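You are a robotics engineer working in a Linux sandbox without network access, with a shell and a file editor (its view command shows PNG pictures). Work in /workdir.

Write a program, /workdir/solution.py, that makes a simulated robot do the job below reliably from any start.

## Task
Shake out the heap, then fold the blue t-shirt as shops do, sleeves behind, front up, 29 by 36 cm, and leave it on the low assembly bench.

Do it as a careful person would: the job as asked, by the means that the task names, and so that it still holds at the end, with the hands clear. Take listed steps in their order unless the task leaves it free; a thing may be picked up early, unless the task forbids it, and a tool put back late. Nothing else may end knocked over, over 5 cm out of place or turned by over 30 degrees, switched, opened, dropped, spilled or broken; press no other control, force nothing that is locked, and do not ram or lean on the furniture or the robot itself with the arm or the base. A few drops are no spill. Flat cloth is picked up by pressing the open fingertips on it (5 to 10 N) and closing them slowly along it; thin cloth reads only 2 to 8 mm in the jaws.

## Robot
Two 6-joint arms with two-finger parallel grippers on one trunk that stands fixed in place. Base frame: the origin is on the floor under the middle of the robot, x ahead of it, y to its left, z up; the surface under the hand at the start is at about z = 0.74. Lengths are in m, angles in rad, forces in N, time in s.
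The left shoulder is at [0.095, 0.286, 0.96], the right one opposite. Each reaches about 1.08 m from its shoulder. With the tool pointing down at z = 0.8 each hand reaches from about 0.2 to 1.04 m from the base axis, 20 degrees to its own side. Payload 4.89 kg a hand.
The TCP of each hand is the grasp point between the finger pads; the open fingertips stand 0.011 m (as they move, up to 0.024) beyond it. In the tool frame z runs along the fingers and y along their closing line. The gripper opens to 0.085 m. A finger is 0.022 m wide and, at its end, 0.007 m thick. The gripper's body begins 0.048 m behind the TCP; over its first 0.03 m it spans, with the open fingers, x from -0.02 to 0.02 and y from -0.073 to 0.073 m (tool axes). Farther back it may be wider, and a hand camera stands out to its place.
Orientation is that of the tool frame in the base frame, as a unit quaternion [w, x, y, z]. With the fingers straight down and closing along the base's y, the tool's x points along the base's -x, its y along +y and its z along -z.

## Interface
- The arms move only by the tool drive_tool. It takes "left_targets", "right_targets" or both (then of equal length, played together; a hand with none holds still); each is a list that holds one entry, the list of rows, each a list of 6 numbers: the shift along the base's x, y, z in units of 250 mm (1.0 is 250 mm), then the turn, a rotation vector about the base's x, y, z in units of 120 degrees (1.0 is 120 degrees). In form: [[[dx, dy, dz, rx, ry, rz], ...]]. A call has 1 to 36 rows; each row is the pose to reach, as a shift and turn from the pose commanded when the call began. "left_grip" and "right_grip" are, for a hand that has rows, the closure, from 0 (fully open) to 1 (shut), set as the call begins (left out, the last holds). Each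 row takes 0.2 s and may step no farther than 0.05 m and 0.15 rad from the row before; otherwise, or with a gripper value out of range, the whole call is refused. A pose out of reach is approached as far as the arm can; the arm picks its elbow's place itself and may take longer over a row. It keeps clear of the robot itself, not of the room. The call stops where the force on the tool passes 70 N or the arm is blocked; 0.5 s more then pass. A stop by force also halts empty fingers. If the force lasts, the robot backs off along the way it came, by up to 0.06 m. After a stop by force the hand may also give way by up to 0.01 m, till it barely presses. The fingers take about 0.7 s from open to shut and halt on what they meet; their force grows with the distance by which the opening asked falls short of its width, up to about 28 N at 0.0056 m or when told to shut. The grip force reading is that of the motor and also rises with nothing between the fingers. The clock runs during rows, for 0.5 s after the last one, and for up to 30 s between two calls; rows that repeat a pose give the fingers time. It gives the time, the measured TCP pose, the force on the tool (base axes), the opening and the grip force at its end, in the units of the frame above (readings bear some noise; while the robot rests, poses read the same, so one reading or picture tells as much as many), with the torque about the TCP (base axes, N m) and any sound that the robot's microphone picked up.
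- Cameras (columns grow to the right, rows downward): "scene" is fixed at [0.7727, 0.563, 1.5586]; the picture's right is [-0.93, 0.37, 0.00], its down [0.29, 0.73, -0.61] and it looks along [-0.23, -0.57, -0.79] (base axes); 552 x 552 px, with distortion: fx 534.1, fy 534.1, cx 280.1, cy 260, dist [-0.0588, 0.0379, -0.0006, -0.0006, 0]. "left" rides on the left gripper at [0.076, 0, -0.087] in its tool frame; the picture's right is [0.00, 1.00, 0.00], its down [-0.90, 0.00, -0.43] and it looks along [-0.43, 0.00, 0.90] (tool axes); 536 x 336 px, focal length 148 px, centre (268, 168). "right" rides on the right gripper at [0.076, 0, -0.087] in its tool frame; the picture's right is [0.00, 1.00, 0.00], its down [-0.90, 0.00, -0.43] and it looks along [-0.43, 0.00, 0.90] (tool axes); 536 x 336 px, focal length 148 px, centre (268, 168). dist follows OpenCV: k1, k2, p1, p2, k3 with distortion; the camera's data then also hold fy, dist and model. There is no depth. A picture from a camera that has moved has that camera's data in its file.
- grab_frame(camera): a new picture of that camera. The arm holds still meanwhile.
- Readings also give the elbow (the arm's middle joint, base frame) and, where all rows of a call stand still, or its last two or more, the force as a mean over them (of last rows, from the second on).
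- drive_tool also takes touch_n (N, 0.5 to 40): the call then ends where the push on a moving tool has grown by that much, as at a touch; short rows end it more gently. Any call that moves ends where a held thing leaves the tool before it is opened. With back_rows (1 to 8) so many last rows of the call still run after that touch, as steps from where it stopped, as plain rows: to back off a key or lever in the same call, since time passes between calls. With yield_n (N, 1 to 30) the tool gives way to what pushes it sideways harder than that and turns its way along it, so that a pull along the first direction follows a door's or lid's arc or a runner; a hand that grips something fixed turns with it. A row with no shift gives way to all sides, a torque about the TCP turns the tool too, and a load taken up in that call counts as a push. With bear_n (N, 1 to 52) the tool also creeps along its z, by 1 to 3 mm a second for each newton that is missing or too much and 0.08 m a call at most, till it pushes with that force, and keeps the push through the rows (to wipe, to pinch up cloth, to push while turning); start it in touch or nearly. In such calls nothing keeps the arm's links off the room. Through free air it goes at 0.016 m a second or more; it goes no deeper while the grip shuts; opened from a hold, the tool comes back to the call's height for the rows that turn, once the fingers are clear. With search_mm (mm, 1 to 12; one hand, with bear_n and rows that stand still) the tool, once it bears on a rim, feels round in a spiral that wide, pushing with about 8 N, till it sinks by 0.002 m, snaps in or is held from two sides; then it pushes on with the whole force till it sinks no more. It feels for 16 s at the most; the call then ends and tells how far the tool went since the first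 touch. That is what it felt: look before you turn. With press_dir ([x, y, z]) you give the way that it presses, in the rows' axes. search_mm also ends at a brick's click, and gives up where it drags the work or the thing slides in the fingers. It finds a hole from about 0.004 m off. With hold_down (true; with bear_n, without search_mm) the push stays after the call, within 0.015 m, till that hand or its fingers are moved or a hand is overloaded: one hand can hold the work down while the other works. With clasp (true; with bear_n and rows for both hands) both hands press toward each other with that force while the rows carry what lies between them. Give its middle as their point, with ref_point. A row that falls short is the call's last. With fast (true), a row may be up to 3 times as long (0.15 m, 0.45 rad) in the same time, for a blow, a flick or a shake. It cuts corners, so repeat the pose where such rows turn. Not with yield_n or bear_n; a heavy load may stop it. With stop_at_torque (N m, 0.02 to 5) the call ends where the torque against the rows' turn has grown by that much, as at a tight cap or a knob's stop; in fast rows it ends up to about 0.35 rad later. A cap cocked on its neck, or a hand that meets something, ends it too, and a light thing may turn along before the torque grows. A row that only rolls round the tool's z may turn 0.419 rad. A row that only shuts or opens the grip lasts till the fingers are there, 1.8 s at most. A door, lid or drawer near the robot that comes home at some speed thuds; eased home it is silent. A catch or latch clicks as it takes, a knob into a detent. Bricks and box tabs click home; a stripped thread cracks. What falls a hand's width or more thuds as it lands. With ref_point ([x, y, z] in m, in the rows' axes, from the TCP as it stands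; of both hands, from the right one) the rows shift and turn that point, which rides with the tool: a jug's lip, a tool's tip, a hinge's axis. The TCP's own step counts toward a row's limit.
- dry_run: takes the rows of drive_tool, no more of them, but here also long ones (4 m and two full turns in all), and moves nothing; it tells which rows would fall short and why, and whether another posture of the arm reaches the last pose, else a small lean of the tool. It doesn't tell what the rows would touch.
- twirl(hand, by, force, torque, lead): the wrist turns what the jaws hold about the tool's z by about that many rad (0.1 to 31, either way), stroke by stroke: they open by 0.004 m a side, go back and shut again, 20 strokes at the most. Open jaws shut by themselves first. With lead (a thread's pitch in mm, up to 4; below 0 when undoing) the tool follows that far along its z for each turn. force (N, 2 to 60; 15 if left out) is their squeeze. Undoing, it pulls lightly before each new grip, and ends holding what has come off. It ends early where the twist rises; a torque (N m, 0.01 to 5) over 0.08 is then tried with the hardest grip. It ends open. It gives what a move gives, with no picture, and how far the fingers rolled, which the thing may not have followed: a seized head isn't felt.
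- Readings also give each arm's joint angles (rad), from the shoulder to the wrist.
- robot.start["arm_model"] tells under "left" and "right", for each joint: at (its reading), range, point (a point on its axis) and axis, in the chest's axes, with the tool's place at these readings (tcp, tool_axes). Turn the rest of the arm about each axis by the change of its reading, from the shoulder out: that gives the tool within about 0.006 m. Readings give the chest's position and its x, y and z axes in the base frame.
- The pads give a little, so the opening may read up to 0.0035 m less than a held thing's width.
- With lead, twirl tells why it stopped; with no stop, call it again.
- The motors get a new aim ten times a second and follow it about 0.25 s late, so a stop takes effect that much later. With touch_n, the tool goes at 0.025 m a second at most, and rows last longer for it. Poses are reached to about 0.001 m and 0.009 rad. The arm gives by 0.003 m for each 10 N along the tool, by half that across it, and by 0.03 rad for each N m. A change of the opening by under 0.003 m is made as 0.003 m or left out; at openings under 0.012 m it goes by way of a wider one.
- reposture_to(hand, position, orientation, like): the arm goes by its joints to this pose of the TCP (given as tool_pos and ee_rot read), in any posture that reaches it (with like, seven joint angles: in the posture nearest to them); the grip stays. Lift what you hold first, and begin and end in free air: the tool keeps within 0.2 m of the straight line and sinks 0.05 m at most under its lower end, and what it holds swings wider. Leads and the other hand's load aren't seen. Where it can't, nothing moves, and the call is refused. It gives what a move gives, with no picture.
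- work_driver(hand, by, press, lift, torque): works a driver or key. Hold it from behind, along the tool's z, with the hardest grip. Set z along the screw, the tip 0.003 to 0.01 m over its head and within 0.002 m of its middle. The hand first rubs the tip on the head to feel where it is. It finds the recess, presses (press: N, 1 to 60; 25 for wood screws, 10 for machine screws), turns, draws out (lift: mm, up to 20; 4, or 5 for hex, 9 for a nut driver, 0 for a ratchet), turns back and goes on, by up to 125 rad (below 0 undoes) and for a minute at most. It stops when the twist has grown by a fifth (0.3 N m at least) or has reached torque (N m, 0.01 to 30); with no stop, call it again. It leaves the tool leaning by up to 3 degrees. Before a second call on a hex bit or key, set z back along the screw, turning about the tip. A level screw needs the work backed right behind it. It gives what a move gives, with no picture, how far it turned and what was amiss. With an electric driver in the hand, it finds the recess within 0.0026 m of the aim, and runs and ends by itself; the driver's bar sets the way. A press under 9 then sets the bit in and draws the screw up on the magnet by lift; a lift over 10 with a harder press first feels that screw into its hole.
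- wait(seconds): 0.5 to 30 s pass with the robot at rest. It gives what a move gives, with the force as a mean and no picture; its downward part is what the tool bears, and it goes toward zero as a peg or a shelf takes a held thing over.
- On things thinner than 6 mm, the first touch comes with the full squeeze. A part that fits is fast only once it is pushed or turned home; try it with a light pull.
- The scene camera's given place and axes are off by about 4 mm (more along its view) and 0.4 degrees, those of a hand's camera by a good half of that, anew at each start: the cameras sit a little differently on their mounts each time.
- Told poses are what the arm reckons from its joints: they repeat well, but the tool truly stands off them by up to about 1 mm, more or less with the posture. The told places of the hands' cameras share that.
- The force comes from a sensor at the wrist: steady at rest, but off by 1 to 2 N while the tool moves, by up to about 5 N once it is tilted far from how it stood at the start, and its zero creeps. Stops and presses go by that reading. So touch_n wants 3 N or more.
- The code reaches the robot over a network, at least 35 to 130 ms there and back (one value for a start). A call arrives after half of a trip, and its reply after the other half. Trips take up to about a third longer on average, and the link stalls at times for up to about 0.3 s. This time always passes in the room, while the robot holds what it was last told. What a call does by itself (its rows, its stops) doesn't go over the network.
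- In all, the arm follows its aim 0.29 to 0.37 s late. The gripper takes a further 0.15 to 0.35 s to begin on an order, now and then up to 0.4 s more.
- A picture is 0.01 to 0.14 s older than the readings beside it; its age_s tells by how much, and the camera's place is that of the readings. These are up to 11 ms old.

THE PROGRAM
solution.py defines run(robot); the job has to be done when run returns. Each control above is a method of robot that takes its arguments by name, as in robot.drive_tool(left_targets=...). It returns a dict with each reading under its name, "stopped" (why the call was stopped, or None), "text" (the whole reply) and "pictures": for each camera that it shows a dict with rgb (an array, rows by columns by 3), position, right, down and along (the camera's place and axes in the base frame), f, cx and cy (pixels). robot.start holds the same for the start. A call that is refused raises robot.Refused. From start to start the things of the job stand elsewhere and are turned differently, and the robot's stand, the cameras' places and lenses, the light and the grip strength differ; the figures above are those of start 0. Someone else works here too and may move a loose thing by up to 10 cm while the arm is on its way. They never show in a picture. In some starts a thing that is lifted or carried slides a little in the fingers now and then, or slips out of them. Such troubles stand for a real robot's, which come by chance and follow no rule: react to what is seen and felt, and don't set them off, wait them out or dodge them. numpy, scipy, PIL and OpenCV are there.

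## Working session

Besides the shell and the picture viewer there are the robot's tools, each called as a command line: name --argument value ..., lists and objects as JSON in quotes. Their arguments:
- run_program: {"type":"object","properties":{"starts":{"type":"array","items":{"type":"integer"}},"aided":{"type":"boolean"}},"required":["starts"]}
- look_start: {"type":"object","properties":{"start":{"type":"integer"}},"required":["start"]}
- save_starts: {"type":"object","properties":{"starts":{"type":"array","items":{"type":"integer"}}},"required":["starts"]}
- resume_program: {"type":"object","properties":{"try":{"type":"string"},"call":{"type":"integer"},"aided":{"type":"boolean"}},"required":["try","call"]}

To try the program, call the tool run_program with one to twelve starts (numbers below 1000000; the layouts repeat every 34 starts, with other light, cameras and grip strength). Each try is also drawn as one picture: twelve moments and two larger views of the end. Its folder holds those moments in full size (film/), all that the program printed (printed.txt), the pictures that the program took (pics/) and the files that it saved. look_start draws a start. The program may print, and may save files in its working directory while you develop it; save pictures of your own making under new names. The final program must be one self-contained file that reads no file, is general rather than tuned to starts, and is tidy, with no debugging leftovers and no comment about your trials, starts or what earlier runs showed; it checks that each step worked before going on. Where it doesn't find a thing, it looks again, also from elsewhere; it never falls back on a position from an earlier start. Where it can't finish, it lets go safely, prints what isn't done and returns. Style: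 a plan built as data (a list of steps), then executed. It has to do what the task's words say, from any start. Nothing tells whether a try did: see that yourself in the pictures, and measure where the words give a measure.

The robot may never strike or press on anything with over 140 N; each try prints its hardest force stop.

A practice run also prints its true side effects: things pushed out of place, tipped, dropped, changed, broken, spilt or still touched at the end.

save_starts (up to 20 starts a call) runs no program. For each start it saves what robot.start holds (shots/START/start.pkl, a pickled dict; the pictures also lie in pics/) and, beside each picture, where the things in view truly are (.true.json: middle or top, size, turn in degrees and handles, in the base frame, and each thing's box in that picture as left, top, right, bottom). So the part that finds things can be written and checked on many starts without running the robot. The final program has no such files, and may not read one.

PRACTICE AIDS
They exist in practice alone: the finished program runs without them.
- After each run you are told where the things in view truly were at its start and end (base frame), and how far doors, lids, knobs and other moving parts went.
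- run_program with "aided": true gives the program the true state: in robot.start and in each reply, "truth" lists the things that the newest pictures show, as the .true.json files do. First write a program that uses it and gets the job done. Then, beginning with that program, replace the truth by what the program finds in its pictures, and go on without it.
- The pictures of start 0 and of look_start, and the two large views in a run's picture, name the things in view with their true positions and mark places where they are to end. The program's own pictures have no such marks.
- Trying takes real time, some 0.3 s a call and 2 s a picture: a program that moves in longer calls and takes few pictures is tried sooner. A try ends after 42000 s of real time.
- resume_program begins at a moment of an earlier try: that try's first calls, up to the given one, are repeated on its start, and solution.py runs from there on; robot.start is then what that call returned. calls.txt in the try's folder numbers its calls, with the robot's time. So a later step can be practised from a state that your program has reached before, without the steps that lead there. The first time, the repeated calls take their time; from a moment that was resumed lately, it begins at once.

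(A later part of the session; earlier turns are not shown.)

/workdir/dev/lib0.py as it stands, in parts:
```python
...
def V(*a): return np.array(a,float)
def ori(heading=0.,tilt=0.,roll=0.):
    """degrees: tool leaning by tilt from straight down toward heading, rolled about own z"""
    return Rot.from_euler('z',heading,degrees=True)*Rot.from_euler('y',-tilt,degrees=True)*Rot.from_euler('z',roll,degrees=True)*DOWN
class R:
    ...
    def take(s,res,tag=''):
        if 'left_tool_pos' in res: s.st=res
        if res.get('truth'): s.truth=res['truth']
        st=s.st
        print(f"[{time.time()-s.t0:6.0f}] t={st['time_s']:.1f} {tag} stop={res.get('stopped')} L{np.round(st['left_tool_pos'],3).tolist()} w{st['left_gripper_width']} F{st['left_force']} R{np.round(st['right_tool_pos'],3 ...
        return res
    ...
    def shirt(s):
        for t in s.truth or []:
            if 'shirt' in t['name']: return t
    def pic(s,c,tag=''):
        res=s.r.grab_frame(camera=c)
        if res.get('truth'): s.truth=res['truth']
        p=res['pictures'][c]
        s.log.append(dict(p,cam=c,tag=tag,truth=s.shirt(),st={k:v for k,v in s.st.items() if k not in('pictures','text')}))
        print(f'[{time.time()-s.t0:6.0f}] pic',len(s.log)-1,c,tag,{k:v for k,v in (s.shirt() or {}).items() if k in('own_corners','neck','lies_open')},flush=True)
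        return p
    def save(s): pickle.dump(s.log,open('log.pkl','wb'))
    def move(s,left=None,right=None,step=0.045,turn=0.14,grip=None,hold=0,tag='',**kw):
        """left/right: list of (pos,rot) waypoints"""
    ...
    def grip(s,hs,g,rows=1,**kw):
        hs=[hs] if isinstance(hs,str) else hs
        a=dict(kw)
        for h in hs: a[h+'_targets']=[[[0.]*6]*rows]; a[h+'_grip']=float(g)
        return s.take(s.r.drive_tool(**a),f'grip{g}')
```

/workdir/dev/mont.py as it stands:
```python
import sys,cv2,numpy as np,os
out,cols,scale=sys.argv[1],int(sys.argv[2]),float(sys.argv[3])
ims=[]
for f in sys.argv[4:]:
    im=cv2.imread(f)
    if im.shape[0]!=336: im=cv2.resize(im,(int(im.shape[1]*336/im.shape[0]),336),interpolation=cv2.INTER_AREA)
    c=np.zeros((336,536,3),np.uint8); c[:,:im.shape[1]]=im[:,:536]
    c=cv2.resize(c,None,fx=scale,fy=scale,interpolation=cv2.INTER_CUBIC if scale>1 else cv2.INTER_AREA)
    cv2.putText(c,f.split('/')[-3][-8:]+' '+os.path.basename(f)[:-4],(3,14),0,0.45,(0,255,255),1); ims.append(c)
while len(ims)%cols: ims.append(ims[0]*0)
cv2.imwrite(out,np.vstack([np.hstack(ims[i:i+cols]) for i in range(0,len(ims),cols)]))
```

View /workdir/v/a.png

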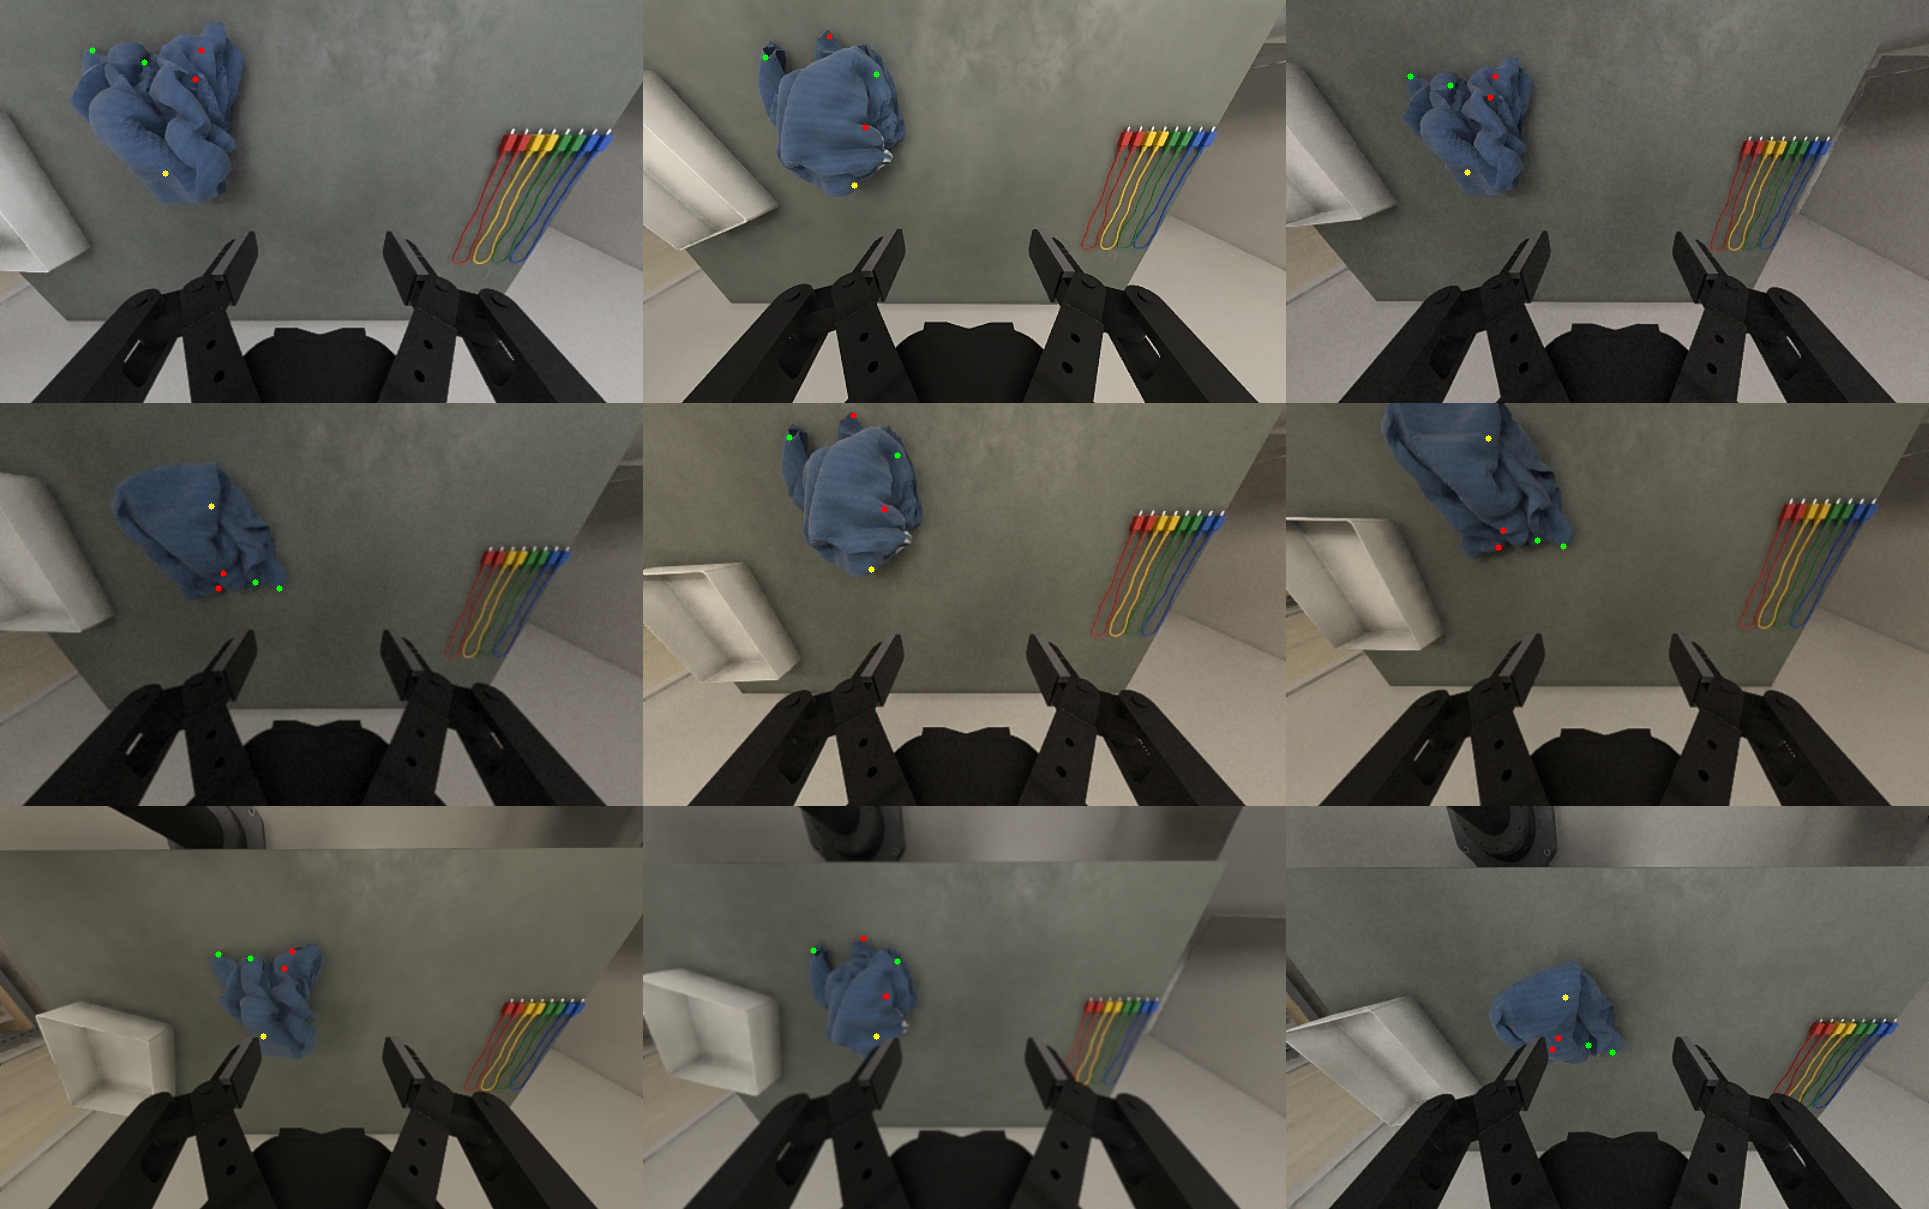

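```bash
cd /workdir; cat > dev/e2.py <<'E'
def run(robot):
    r=R(robot); print('wall',time.strftime('%H:%M:%S'))
    sh=r.shirt(); c=np.array(sh['centre']); oc=np.array(sh['own_corners'])
    bench=[t for t in r.truth if 'bench' in t['name']][0]['top']
    k=0 if bench[0]>0.66 else 2
    tip=oc[k]; d=(c-tip)[:2]; d/=np.linalg.norm(d); p=tip[:2]+0.02*d
    yaw=(np.degrees(np.arctan2(d[1],d[0]))+90)%180-90
    view=(V(0.38,-0.17,1.3),ori(68,65,-90))
    r.move(left=[(V(*p,0.9),ori(yaw)),(V(*p,0.768),None)],right=[view,view],grip={'left':0.35},fast=True,step=0.08,turn=0.25)
    r.take(robot.drive_tool(left_targets=[[[0.]*6]*2],bear_n=7),'bear')
    res=r.grip('left',1,rows=5,bear_n=7); print(res['text'][:300])
    H=V(0.5,0.2,1.78)
    r.move(left=[(V(*p,1.1),None),(H,ori(-20,90,90))],fast=True,step=0.08,turn=0.25)
    r.pic('right')
    r.move(left=[(H-[0,0,0.14],None),(H,None)]*2,fast=True,step=0.149,hold=2)
    r.pic('right'); r.pic('scene')
    for hd in (25,-65,-100):
        r.move(left=(H-[0,0,0.02],ori(hd,90,90)),fast=True,turn=0.3,hold=1)
        r.pic('right')
    r.save(); print('wall',time.strftime('%H:%M:%S'))
E
cat dev/lib0.py dev/e2.py > solution.py
```

```text
(no output)
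```

run_program --starts '[0,1,3,7]' --aided true

```text
start 0: the program ran to its end; ended at 19 s after 14 calls; force stops 0; side effects: work tee is still touched; picture: runs/004_start0/film.png
truly, at the start (base frame, m): low assembly bench top [0.635, 0.28, 0.74], turned -90.0 degrees; blue work t-shirt middle [0.496, 0.188, 0.785], its own corners (two of the hem, then the upper outer ends) [[0.396, 0.233, 0.742], [0.431, 0.213, 0.742], [0.399, 0.085, 0.755], [0.41, 0.143, 0.742]], the middle of its top edge [0.563, 0.169, 0.807], 13% lying open; white laundry tote middle [0.613, -0.222, 0.777], turned 177.0 degrees; red plug middle [0.524, 0.738, 0.747], turned -90.0 degrees; red plug middle [0.524, 0.762, 0.747], turned -90.0 degrees; red lead middle [0.681, 0.75, 0.743]; yellow plug middle [0.524, 0.785, 0.747], turned -90.0 degrees
truly, at the end (base frame, m): low assembly bench top [0.635, 0.28, 0.74], turned -90.0 degrees; blue work t-shirt middle [0.517, 0.171, 1.38], its own corners (two of the hem, then the upper outer ends) [[0.458, 0.149, 1.019], [0.444, 0.182, 1.263], [0.475, 0.194, 1.757], [0.541, 0.115, 1.108]], the middle of its top edge [0.595, 0.221, 1.462], 7% lying open
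wall 16:55:35
[     7] t=2.1  stop=None L[0.412, 0.099, 0.769] w0.0552 F[0.2, -0.2, 0.5] R[0.38, -0.17, 1.3] w0.0852 F[-0.3, 0.7, -0.7]
[    23] t=3.3 bear stop=None L[0.412, 0.1, 0.764] w0.0555 F[-0.1, 0.1, 2.2] R[0.381, -0.17, 1.3] w0.0852 F[-0.3, 1.2, -0.3]
[    83] t=6.2 grip1 stop=None L[0.413, 0.099, 0.768] w0.0036 F[0.6, -0.9, 7.4] R[0.38, -0.17, 1.3] w0.0852 F[0.2, 1.4, -0.9]
time_s: 6.2
left_tool_pos: [0.4131, 0.099, 0.7677]
left_ee_rot: [0.001, -0.398, 0.917, 0.0]
left_force: [0.6, -0.9, 7.4]
left_mean force: [0.18, -0.87, 7.37]
left_torque: [0.01, -0.02, 0.01]
left_gripper_width: 0.0036
left_gripper_force: 27.5
left_joint angles: [0.454, 0.401, 0.0, 2.229, 2.632, 1.57
[   227] t=10.0  stop=None L[0.499, 0.201, 1.777] w0.0033 F[-0.3, 3.1, 3.5] R[0.381, -0.17, 1.3] w0.0852 F[0.7, 0.8, 0.0]
[   232] pic 0 right  {'own_corners': [[0.517, 0.176, 1.044], [0.482, 0.171, 1.283], [0.496, 0.176, 1.777], [0.585, 0.203, 1.131]], 'lies_open': 0.07, 'neck': [0.525, 0.296, 1.484]}
[   287] t=12.6  stop=None L[0.5, 0.2, 1.78] w0.0033 F[-0.4, 3.0, 4.1] R[0.381, -0.17, 1.3] w0.0852 F[0.0, 0.7, 0.6]
[   290] pic 1 right  {'own_corners': [[0.534, 0.157, 1.043], [0.497, 0.155, 1.285], [0.498, 0.175, 1.78], [0.591, 0.219, 1.132]], 'lies_open': 0.07, 'neck': [0.513, 0.295, 1.487]}
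[   294] pic 2 scene  {'own_corners': [[0.534, 0.163, 1.042], [0.495, 0.159, 1.285], [0.497, 0.175, 1.78], [0.593, 0.221, 1.132]], 'lies_open': 0.07, 'neck': [0.514, 0.299, 1.488]}
[   325] t=14.8  stop=None L[0.5, 0.2, 1.761] w0.0033 F[2.7, 1.3, 3.3] R[0.381, -0.17, 1.3] w0.0852 F[0.1, 1.2, 0.0]
[   328] pic 3 right  {'own_corners': [[0.583, 0.183, 1.025], [0.556, 0.16, 1.267], [0.516, 0.181, 1.76], [0.565, 0.268, 1.112]], 'lies_open': 0.07, 'neck': [0.444, 0.269, 1.465]}
[   366] t=17.2  stop=None L[0.5, 0.201, 1.76] w0.0033 F[-3.5, 2.9, 3.7] R[0.381, -0.17, 1.3] w0.0852 F[-0.3, 1.5, -1.0]
[   369] pic 4 right  {'own_corners': [[0.452, 0.156, 1.023], [0.446, 0.187, 1.266], [0.48, 0.184, 1.759], [0.547, 0.132, 1.111]], 'lies_open': 0.07, 'neck': [0.584, 0.248, 1.463]}
[   397] t=18.9  stop=None L[0.498, 0.199, 1.758] w0.0033 F[-5.5, 3.3, 3.2] R[0.38, -0.17, 1.3] w0.0852 F[-0.3, 0.8, -0.1]
[   401] pic 5 right  {'own_corners': [[0.457, 0.147, 1.02], [0.442, 0.177, 1.263], [0.475, 0.194, 1.757], [0.54, 0.116, 1.109]], 'lies_open': 0.07, 'neck': [0.592, 0.221, 1.462]}
wall 17:02:15

start 1: the program ran to its end; ended at 22 s after 14 calls; force stops 0; side effects: work tee is still touched; picture: runs/004_start1/film.png
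truly, at the start (base frame, m): low assembly bench top [0.685, 0.28, 0.74], turned -90.0 degrees; blue work t-shirt middle [0.542, 0.197, 0.785], its own corners (two of the hem, then the upper outer ends) [[0.413, 0.197, 0.746], [0.551, 0.221, 0.742], [0.44, 0.075, 0.741], [0.464, 0.261, 0.741]], the middle of its top edge [0.672, 0.169, 0.745], 13% lying open; white laundry tote middle [0.633, -0.179, 0.777], turned -158.0 degrees; red plug middle [0.574, 0.738, 0.747], turned -90.0 degrees
truly, at the end (base frame, m): low assembly bench top [0.685, 0.28, 0.74], turned -90.0 degrees; blue work t-shirt middle [0.516, 0.166, 1.335], its own corners (two of the hem, then the upper outer ends) [[0.481, 0.173, 1.757], [0.499, 0.101, 1.363], [0.499, 0.132, 1.006], [0.531, 0.108, 1.226]], the middle of its top edge [0.503, 0.261, 1.083], 6% lying open
wall 16:55:34
[    22] t=3.0  stop=None L[0.432, 0.197, 0.769] w0.0552 F[-0.4, -0.5, 0.4] R[0.38, -0.17, 1.3] w0.0852 F[0.9, -0.4, 1.9]
[    38] t=4.1 bear stop=None L[0.433, 0.197, 0.764] w0.0556 F[-0.2, 0.0, 3.5] R[0.38, -0.17, 1.3] w0.0852 F[0.7, -0.8, 1.9]
[   242] t=10.6 grip1 stop=None L[0.433, 0.197, 0.766] w0.0064 F[-1.3, 1.0, 6.6] R[0.379, -0.17, 1.3] w0.0852 F[1.0, 0.1, 1.5]
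time_s: 10.6
left_tool_pos: [0.4334, 0.1972, 0.7655]
left_ee_rot: [0.0, -0.003, 1.0, 0.002]
left_force: [-1.3, 1.0, 6.6]
left_mean force: [-1.22, 1.06, 6.9]
left_torque: [0.01, -0.12, -0.01]
left_gripper_width: 0.0064
left_gripper_force: 11.2
left_joint angles: [0.227, 0.344, 0.0, 2.347, 2.69, 1.574
[   321] t=14.2  stop=None L[0.5, 0.2, 1.777] w0.0048 F[-1.3, 1.5, -2.8] R[0.379, -0.17, 1.3] w0.0852 F[0.5, -0.4, 1.1]
[   323] pic 0 right  {'own_corners': [[0.519, 0.175, 1.775], [0.642, 0.241, 1.389], [0.642, 0.224, 1.036], [0.626, 0.277, 1.261]], 'lies_open': 0.08, 'neck': [0.541, 0.134, 1.106]}
[   367] t=16.6  stop=None L[0.5, 0.2, 1.78] w0.0048 F[-2.0, 0.8, -2.5] R[0.379, -0.17, 1.3] w0.0852 F[0.3, 0.3, 1.6]
[   370] pic 1 right  {'own_corners': [[0.519, 0.175, 1.778], [0.587, 0.171, 1.385], [0.551, 0.183, 1.028], [0.593, 0.203, 1.247]], 'lies_open': 0.07, 'neck': [0.432, 0.222, 1.106]}
[   373] pic 2 scene  {'own_corners': [[0.519, 0.175, 1.778], [0.585, 0.174, 1.385], [0.545, 0.187, 1.028], [0.589, 0.206, 1.247]], 'lies_open': 0.07, 'neck': [0.426, 0.218, 1.107]}
[   403] t=18.5  stop=None L[0.5, 0.201, 1.76] w0.0048 F[1.7, -0.8, -1.4] R[0.379, -0.17, 1.3] w0.0852 F[0.2, -0.3, 1.8]
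[   405] pic 3 right  {'own_corners': [[0.532, 0.196, 1.759], [0.566, 0.266, 1.364], [0.521, 0.255, 1.007], [0.54, 0.294, 1.229]], 'lies_open': 0.07, 'neck': [0.443, 0.164, 1.087]}
[   466] t=20.7  stop=None L[0.5, 0.2, 1.76] w0.0048 F[-4.5, 2.0, -2.8] R[0.379, -0.17, 1.3] w0.0852 F[0.2, -0.3, 1.9]
[   469] pic 4 right  {'own_corners': [[0.496, 0.167, 1.758], [0.526, 0.111, 1.366], [0.51, 0.139, 1.009], [0.549, 0.121, 1.226]], 'lies_open': 0.07, 'neck': [0.505, 0.264, 1.084]}
[   513] t=22.3  stop=None L[0.497, 0.198, 1.759] w0.0048 F[-5.4, 1.1, -2.0] R[0.379, -0.17, 1.3] w0.0852 F[0.4, -0.5, 1.1]
[   516] pic 5 right  {'own_corners': [[0.48, 0.173, 1.757], [0.501, 0.1, 1.363], [0.498, 0.129, 1.006], [0.533, 0.108, 1.226]], 'lies_open': 0.07, 'neck': [0.499, 0.262, 1.084]}
wall 17:04:10

start 3: the program ran to its end; ended at 19 s after 14 calls; force stops 0; side effects: work tee is still touched; picture: runs/004_start3/film.png
truly, at the start (base frame, m): low assembly bench top [0.635, 0.38, 0.74], turned -90.0 degrees; blue work t-shirt middle [0.494, 0.272, 0.785], its own corners (two of the hem, then the upper outer ends) [[0.594, 0.227, 0.742], [0.559, 0.247, 0.742], [0.591, 0.375, 0.755], [0.58, 0.317, 0.742]], the middle of its top edge [0.427, 0.291, 0.807], 12% lying open; white laundry tote middle [0.524, -0.147, 0.777], turned 178.0 degrees
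truly, at the end (base frame, m): low assembly bench top [0.635, 0.38, 0.74], turned -90.0 degrees; blue work t-shirt middle [0.472, 0.185, 1.378], its own corners (two of the hem, then the upper outer ends) [[0.462, 0.214, 1.03], [0.511, 0.209, 1.267], [0.521, 0.193, 1.758], [0.475, 0.247, 1.099]], the middle of its top edge [0.404, 0.157, 1.435], 7% lying open
wall 16:55:35
[    10] t=2.3  stop=None L[0.578, 0.361, 0.768] w0.0552 F[-0.2, 0.1, 0.9] R[0.381, -0.17, 1.3] w0.0853 F[-1.6, 0.1, 1.3]
[    27] t=3.5 bear stop=None L[0.577, 0.36, 0.766] w0.0552 F[-0.6, 0.4, 1.3] R[0.38, -0.17, 1.3] w0.0853 F[-1.6, 0.1, 1.2]
[   115] t=7.3 grip1 stop=None L[0.578, 0.361, 0.768] w0.0037 F[-0.9, 0.8, 5.9] R[0.38, -0.17, 1.3] w0.0853 F[-1.5, 0.2, 1.1]
time_s: 7.3
left_tool_pos: [0.5782, 0.3606, 0.7683]
left_ee_rot: [-0.001, -0.396, 0.918, 0.002]
left_force: [-0.9, 0.8, 5.9]
left_mean force: [-0.57, 1.02, 6.79]
left_torque: [-0.04, 0.0, 0.03]
left_gripper_width: 0.0037
left_gripper_force: 41.1
left_joint angles: [-0.145, 0.468, 0.0, 2.1, 2.566, 1.
[   267] t=10.9  stop=None L[0.499, 0.2, 1.778] w0.0031 F[-2.2, -3.2, 2.3] R[0.38, -0.17, 1.3] w0.0853 F[-0.9, 0.1, 1.5]
[   270] pic 0 right  {'own_corners': [[0.511, 0.154, 1.051], [0.55, 0.176, 1.288], [0.512, 0.219, 1.778], [0.511, 0.194, 1.119]], 'lies_open': 0.07, 'neck': [0.474, 0.1, 1.454]}
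[   312] t=13.5  stop=None L[0.501, 0.2, 1.779] w0.0031 F[-1.4, -3.4, 1.5] R[0.38, -0.17, 1.3] w0.0853 F[-1.0, -0.2, 1.6]
[   314] pic 1 right  {'own_corners': [[0.492, 0.181, 1.051], [0.515, 0.217, 1.289], [0.513, 0.219, 1.779], [0.467, 0.207, 1.119]], 'lies_open': 0.07, 'neck': [0.51, 0.1, 1.455]}
[   317] pic 2 scene  {'own_corners': [[0.492, 0.177, 1.051], [0.515, 0.215, 1.289], [0.513, 0.219, 1.779], [0.468, 0.203, 1.12]], 'lies_open': 0.07, 'neck': [0.512, 0.099, 1.455]}
[   337] t=15.3  stop=None L[0.499, 0.2, 1.761] w0.0031 F[-1.9, -1.0, 0.4] R[0.38, -0.17, 1.3] w0.0853 F[-1.0, 0.2, 1.3]
[   340] pic 3 right  {'own_corners': [[0.515, 0.185, 1.031], [0.499, 0.221, 1.269], [0.495, 0.222, 1.76], [0.48, 0.183, 1.1]], 'lies_open': 0.07, 'neck': [0.579, 0.127, 1.438]}
[   380] t=17.8  stop=None L[0.5, 0.2, 1.76] w0.0031 F[-1.0, -5.2, 2.4] R[0.38, -0.17, 1.3] w0.0853 F[-1.2, 0.1, 1.4]
[   383] pic 4 right  {'own_corners': [[0.495, 0.208, 1.031], [0.535, 0.193, 1.27], [0.523, 0.205, 1.76], [0.51, 0.237, 1.101]], 'lies_open': 0.06, 'neck': [0.426, 0.148, 1.433]}
[   405] t=19.3  stop=None L[0.499, 0.199, 1.758] w0.0031 F[-1.3, -3.7, 1.9] R[0.381, -0.17, 1.3] w0.0853 F[-1.1, 0.4, 1.8]
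[   408] pic 5 right  {'own_corners': [[0.46, 0.214, 1.03], [0.508, 0.211, 1.267], [0.521, 0.193, 1.758], [0.471, 0.247, 1.099]], 'lies_open': 0.07, 'neck': [0.403, 0.155, 1.436]}
wall 17:02:24

start 7: the program ran to its end; ended at 20 s after 14 calls; force stops 0; side effects: work tee is still touched; picture: runs/004_start7/film.png
truly, at the start (base frame, m): low assembly bench top [0.635, 0.38, 0.74], turned -90.0 degrees; blue work t-shirt middle [0.492, 0.297, 0.785], its own corners (two of the hem, then the upper outer ends) [[0.363, 0.297, 0.746], [0.501, 0.321, 0.742], [0.39, 0.175, 0.741], [0.414, 0.361, 0.741]], the middle of its top edge [0.622, 0.269, 0.745], 13% lying open; white laundry tote middle [0.756, -0.11, 0.777], turned -177.0 degrees
truly, at the end (base frame, m): low assembly bench top [0.635, 0.38, 0.74], turned -90.0 degrees; blue work t-shirt middle [0.51, 0.153, 1.39], its own corners (two of the hem, then the upper outer ends) [[0.552, 0.189, 1.036], [0.466, 0.122, 1.276], [0.479, 0.177, 1.758], [0.458, 0.092, 1.112]], the middle of its top edge [0.449, 0.235, 1.427], 7% lying open
wall 16:55:35
[    10] t=2.3  stop=None L[0.402, 0.19, 0.768] w0.0552 F[-0.1, -0.1, 0.6] R[0.38, -0.171, 1.3] w0.0853 F[-0.6, -1.4, -1.8]
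[    27] t=3.4 bear stop=None L[0.402, 0.19, 0.764] w0.0555 F[0.3, -0.2, 1.8] R[0.38, -0.17, 1.3] w0.0853 F[-0.8, -1.1, -1.7]
[   138] t=8.1 grip1 stop=None L[0.403, 0.19, 0.768] w0.0047 F[0.4, 0.5, 7.0] R[0.38, -0.171, 1.3] w0.0853 F[-0.9, -1.2, -1.9]
time_s: 8.1
left_tool_pos: [0.4032, 0.1898, 0.7678]
left_ee_rot: [0.002, -0.423, 0.906, -0.001]
left_force: [0.4, 0.5, 7.0]
left_mean force: [0.52, 0.53, 7.26]
left_torque: [0.01, -0.13, 0.03]
left_gripper_width: 0.0047
left_gripper_force: 45.2
left_joint angles: [0.262, 0.304, 0.0, 2.41, 2.717, 1.5
[   273] t=11.6  stop=None L[0.497, 0.201, 1.778] w0.0043 F[2.3, 1.8, 0.1] R[0.38, -0.17, 1.3] w0.0853 F[-1.3, -1.0, -1.1]
[   276] pic 0 right  {'own_corners': [[0.63, 0.286, 1.068], [0.507, 0.215, 1.293], [0.514, 0.175, 1.777], [0.494, 0.204, 1.133]], 'lies_open': 0.08, 'neck': [0.454, 0.246, 1.449]}
[   321] t=14.1  stop=None L[0.502, 0.2, 1.778] w0.0043 F[2.5, 1.1, 0.0] R[0.38, -0.17, 1.3] w0.0853 F[-1.0, -1.1, -1.9]
[   324] pic 1 right  {'own_corners': [[0.563, 0.292, 1.06], [0.533, 0.165, 1.292], [0.517, 0.175, 1.778], [0.548, 0.141, 1.128]], 'lies_open': 0.07, 'neck': [0.441, 0.2, 1.448]}
[   327] pic 2 scene  {'own_corners': [[0.566, 0.299, 1.06], [0.534, 0.17, 1.292], [0.517, 0.175, 1.778], [0.548, 0.149, 1.127]], 'lies_open': 0.07, 'neck': [0.442, 0.203, 1.448]}
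[   361] t=16.1  stop=None L[0.5, 0.2, 1.761] w0.0043 F[3.3, 1.6, 0.9] R[0.38, -0.17, 1.3] w0.0853 F[-0.5, -1.1, -1.9]
[   363] pic 3 right  {'own_corners': [[0.469, 0.307, 1.043], [0.556, 0.21, 1.274], [0.529, 0.192, 1.76], [0.58, 0.215, 1.11]], 'lies_open': 0.07, 'neck': [0.469, 0.154, 1.429]}
[   404] t=18.3  stop=None L[0.501, 0.2, 1.759] w0.0043 F[0.7, 1.0, -1.6] R[0.38, -0.17, 1.3] w0.0853 F[-1.1, -1.3, -1.5]
[   407] pic 4 right  {'own_corners': [[0.6, 0.164, 1.038], [0.477, 0.16, 1.275], [0.493, 0.171, 1.758], [0.455, 0.135, 1.112]], 'lies_open': 0.08, 'neck': [0.467, 0.246, 1.427]}
[   442] t=19.8  stop=None L[0.499, 0.2, 1.758] w0.0043 F[0.0, 0.8, -2.5] R[0.38, -0.17, 1.3] w0.0853 F[-1.1, -1.0, -1.7]
[   448] pic 5 right  {'own_corners': [[0.551, 0.187, 1.035], [0.466, 0.119, 1.276], [0.479, 0.178, 1.758], [0.461, 0.088, 1.112]], 'lies_open': 0.07, 'neck': [0.446, 0.234, 1.427]}
wall 17:03:02
```

```bash
cd /workdir; ls runs; grep wall runs/*/printed.txt; cut -c1-230 runs/*_start1/printed.txt
```

```text
003_start0
004_start0
004_start1
004_start3
004_start7
runs/004_start0/printed.txt:wall 16:55:35
runs/004_start0/printed.txt:wall 17:02:15
runs/004_start1/printed.txt:wall 16:55:34
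runs/004_start1/printed.txt:wall 17:04:10
runs/004_start3/printed.txt:wall 16:55:35
runs/004_start3/printed.txt:wall 17:02:24
runs/004_start7/printed.txt:wall 16:55:35
runs/004_start7/printed.txt:wall 17:03:02
wall 16:55:34
[    22] t=3.0  stop=None L[0.432, 0.197, 0.769] w0.0552 F[-0.4, -0.5, 0.4] R[0.38, -0.17, 1.3] w0.0852 F[0.9, -0.4, 1.9]
[    38] t=4.1 bear stop=None L[0.433, 0.197, 0.764] w0.0556 F[-0.2, 0.0, 3.5] R[0.38, -0.17, 1.3] w0.0852 F[0.7, -0.8, 1.9]
[   242] t=10.6 grip1 stop=None L[0.433, 0.197, 0.766] w0.0064 F[-1.3, 1.0, 6.6] R[0.379, -0.17, 1.3] w0.0852 F[1.0, 0.1, 1.5]
time_s: 10.6
left_tool_pos: [0.4334, 0.1972, 0.7655]
left_ee_rot: [0.0, -0.003, 1.0, 0.002]
left_force: [-1.3, 1.0, 6.6]
left_mean force: [-1.22, 1.06, 6.9]
left_torque: [0.01, -0.12, -0.01]
left_gripper_width: 0.0064
left_gripper_force: 11.2
left_joint angles: [0.227, 0.344, 0.0, 2.347, 2.69, 1.574
[   321] t=14.2  stop=None L[0.5, 0.2, 1.777] w0.0048 F[-1.3, 1.5, -2.8] R[0.379, -0.17, 1.3] w0.0852 F[0.5, -0.4, 1.1]
[   323] pic 0 right  {'own_corners': [[0.519, 0.175, 1.775], [0.642, 0.241, 1.389], [0.642, 0.224, 1.036], [0.626, 0.277, 1.261]], 'lies_open': 0.08, 'neck': [0.541, 0.134, 1.106]}
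[   367] t=16.6  stop=None L[0.5, 0.2, 1.78] w0.0048 F[-2.0, 0.8, -2.5] R[0.379, -0.17, 1.3] w0.0852 F[0.3, 0.3, 1.6]
[   370] pic 1 right  {'own_corners': [[0.519, 0.175, 1.778], [0.587, 0.171, 1.385], [0.551, 0.183, 1.028], [0.593, 0.203, 1.247]], 'lies_open': 0.07, 'neck': [0.432, 0.222, 1.106]}
[   373] pic 2 scene  {'own_corners': [[0.519, 0.175, 1.778], [0.585, 0.174, 1.385], [0.545, 0.187, 1.028], [0.589, 0.206, 1.247]], 'lies_open': 0.07, 'neck': [0.426, 0.218, 1.107]}
[   403] t=18.5  stop=None L[0.5, 0.201, 1.76] w0.0048 F[1.7, -0.8, -1.4] R[0.379, -0.17, 1.3] w0.0852 F[0.2, -0.3, 1.8]
[   405] pic 3 right  {'own_corners': [[0.532, 0.196, 1.759], [0.566, 0.266, 1.364], [0.521, 0.255, 1.007], [0.54, 0.294, 1.229]], 'lies_open': 0.07, 'neck': [0.443, 0.164, 1.087]}
[   466] t=20.7  stop=None L[0.5, 0.2, 1.76] w0.0048 F[-4.5, 2.0, -2.8] R[0.379, -0.17, 1.3] w0.0852 F[0.2, -0.3, 1.9]
[   469] pic 4 right  {'own_corners': [[0.496, 0.167, 1.758], [0.526, 0.111, 1.366], [0.51, 0.139, 1.009], [0.549, 0.121, 1.226]], 'lies_open': 0.07, 'neck': [0.505, 0.264, 1.084]}
[   513] t=22.3  stop=None L[0.497, 0.198, 1.759] w0.0048 F[-5.4, 1.1, -2.0] R[0.379, -0.17, 1.3] w0.0852 F[0.4, -0.5, 1.1]
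[   516] pic 5 right  {'own_corners': [[0.48, 0.173, 1.757], [0.501, 0.1, 1.363], [0.498, 0.129, 1.006], [0.533, 0.108, 1.226]], 'lies_open': 0.07, 'neck': [0.499, 0.262, 1.084]}
wall 17:04:10
```

```bash
cd /workdir; cat > dev/hang.py <<'E'
import pickle,sys,numpy as np,cv2
def proj(p,X):
    d=np.atleast_2d(X)-p['position']; z=d@p['along']
    return np.c_[p['cx']+p['f']*(d@p['right'])/z,p['cy']+p['f']*(d@p['down'])/z]
rows=[]
for run in sys.argv[1:]:
    ims=[]
    for p in pickle.load(open(run+'/log.pkl','rb')):
        if p['cam']!='right': continue
        H=np.array(p['st']['left_tool_pos']); n=H-p['position']; n[2]=0; n/=np.linalg.norm(n); e=np.array([n[1],-n[0],0])
        u,v=np.meshgrid(np.arange(-0.19,0.19,0.002),np.arange(-0.06,0.86,0.002))
        X=H+u[...,None]*e-v[...,None]*[0,0,1]
        m=proj(p,X.reshape(-1,3)).reshape(*u.shape,2).astype(np.float32)
        im=cv2.remap(p['rgb'],m[...,0],m[...,1],cv2.INTER_CUBIC); im=(255*(im/255)**0.7).astype(np.uint8)
        t=p['truth']
        for i,q in enumerate(np.array(t['own_corners']+[t['neck']])):
            d=q-p['position']; q=p['position']+d*((H-p['position'])@n)/(d@n)-H
            cv2.circle(im,(int((q@e+0.19)/0.002),int((0.06-q[2])/0.002)),2,[(255,0,0),(255,0,0),(0,255,0),(0,255,0),(255,255,0)][i],-1)
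        ims.append(im)
    rows.append(np.hstack(ims))
cv2.imwrite('v/a.png',np.vstack([np.hstack(rows[:2]),np.hstack(rows[2:])])[...,::-1])
E
python3 dev/hang.py runs/004_*; python3 dev/mont.py v/b.png 3 1.1 runs/004_start*/pics/008_scene.png runs/004_start0/pics/007_right.png runs/004_start1/pics/010_right.png
```

```text
[ WARN:0@0.007] global loadsave.cpp:275 findDecoder imread_('runs/004_start*/pics/008_scene.png'): can't open/read file: check file path/integrity
Traceback (most recent call last):
  File "/workdir/dev/mont.py", line 6, in <module>
    if im.shape[0]!=336: im=cv2.resize(im,(int(im.shape[1]*336/im.shape[0]),336),interpolation=cv2.INTER_AREA)
       ^^^^^^^^
AttributeError: 'NoneType' object has no attribute 'shape'
```

View /workdir/v/a.png

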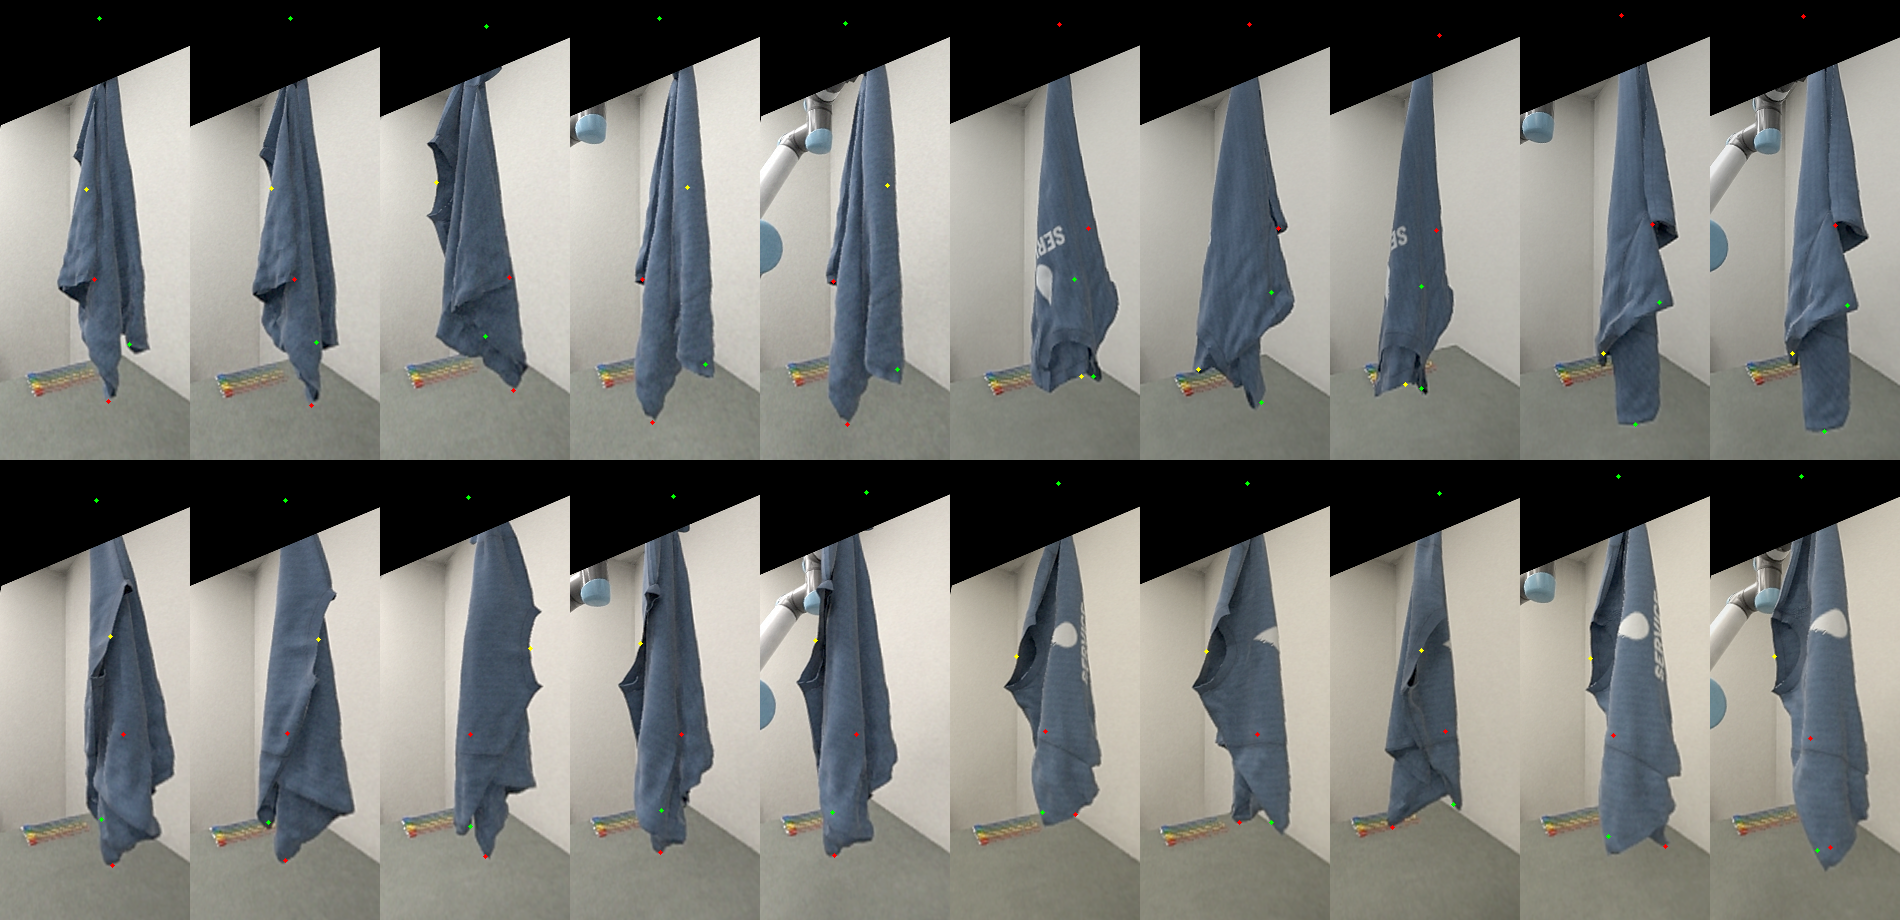

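View /workdir/v/b.png

```text
The path /workdir/v/b.png does not exist. Please provide a valid path.
```

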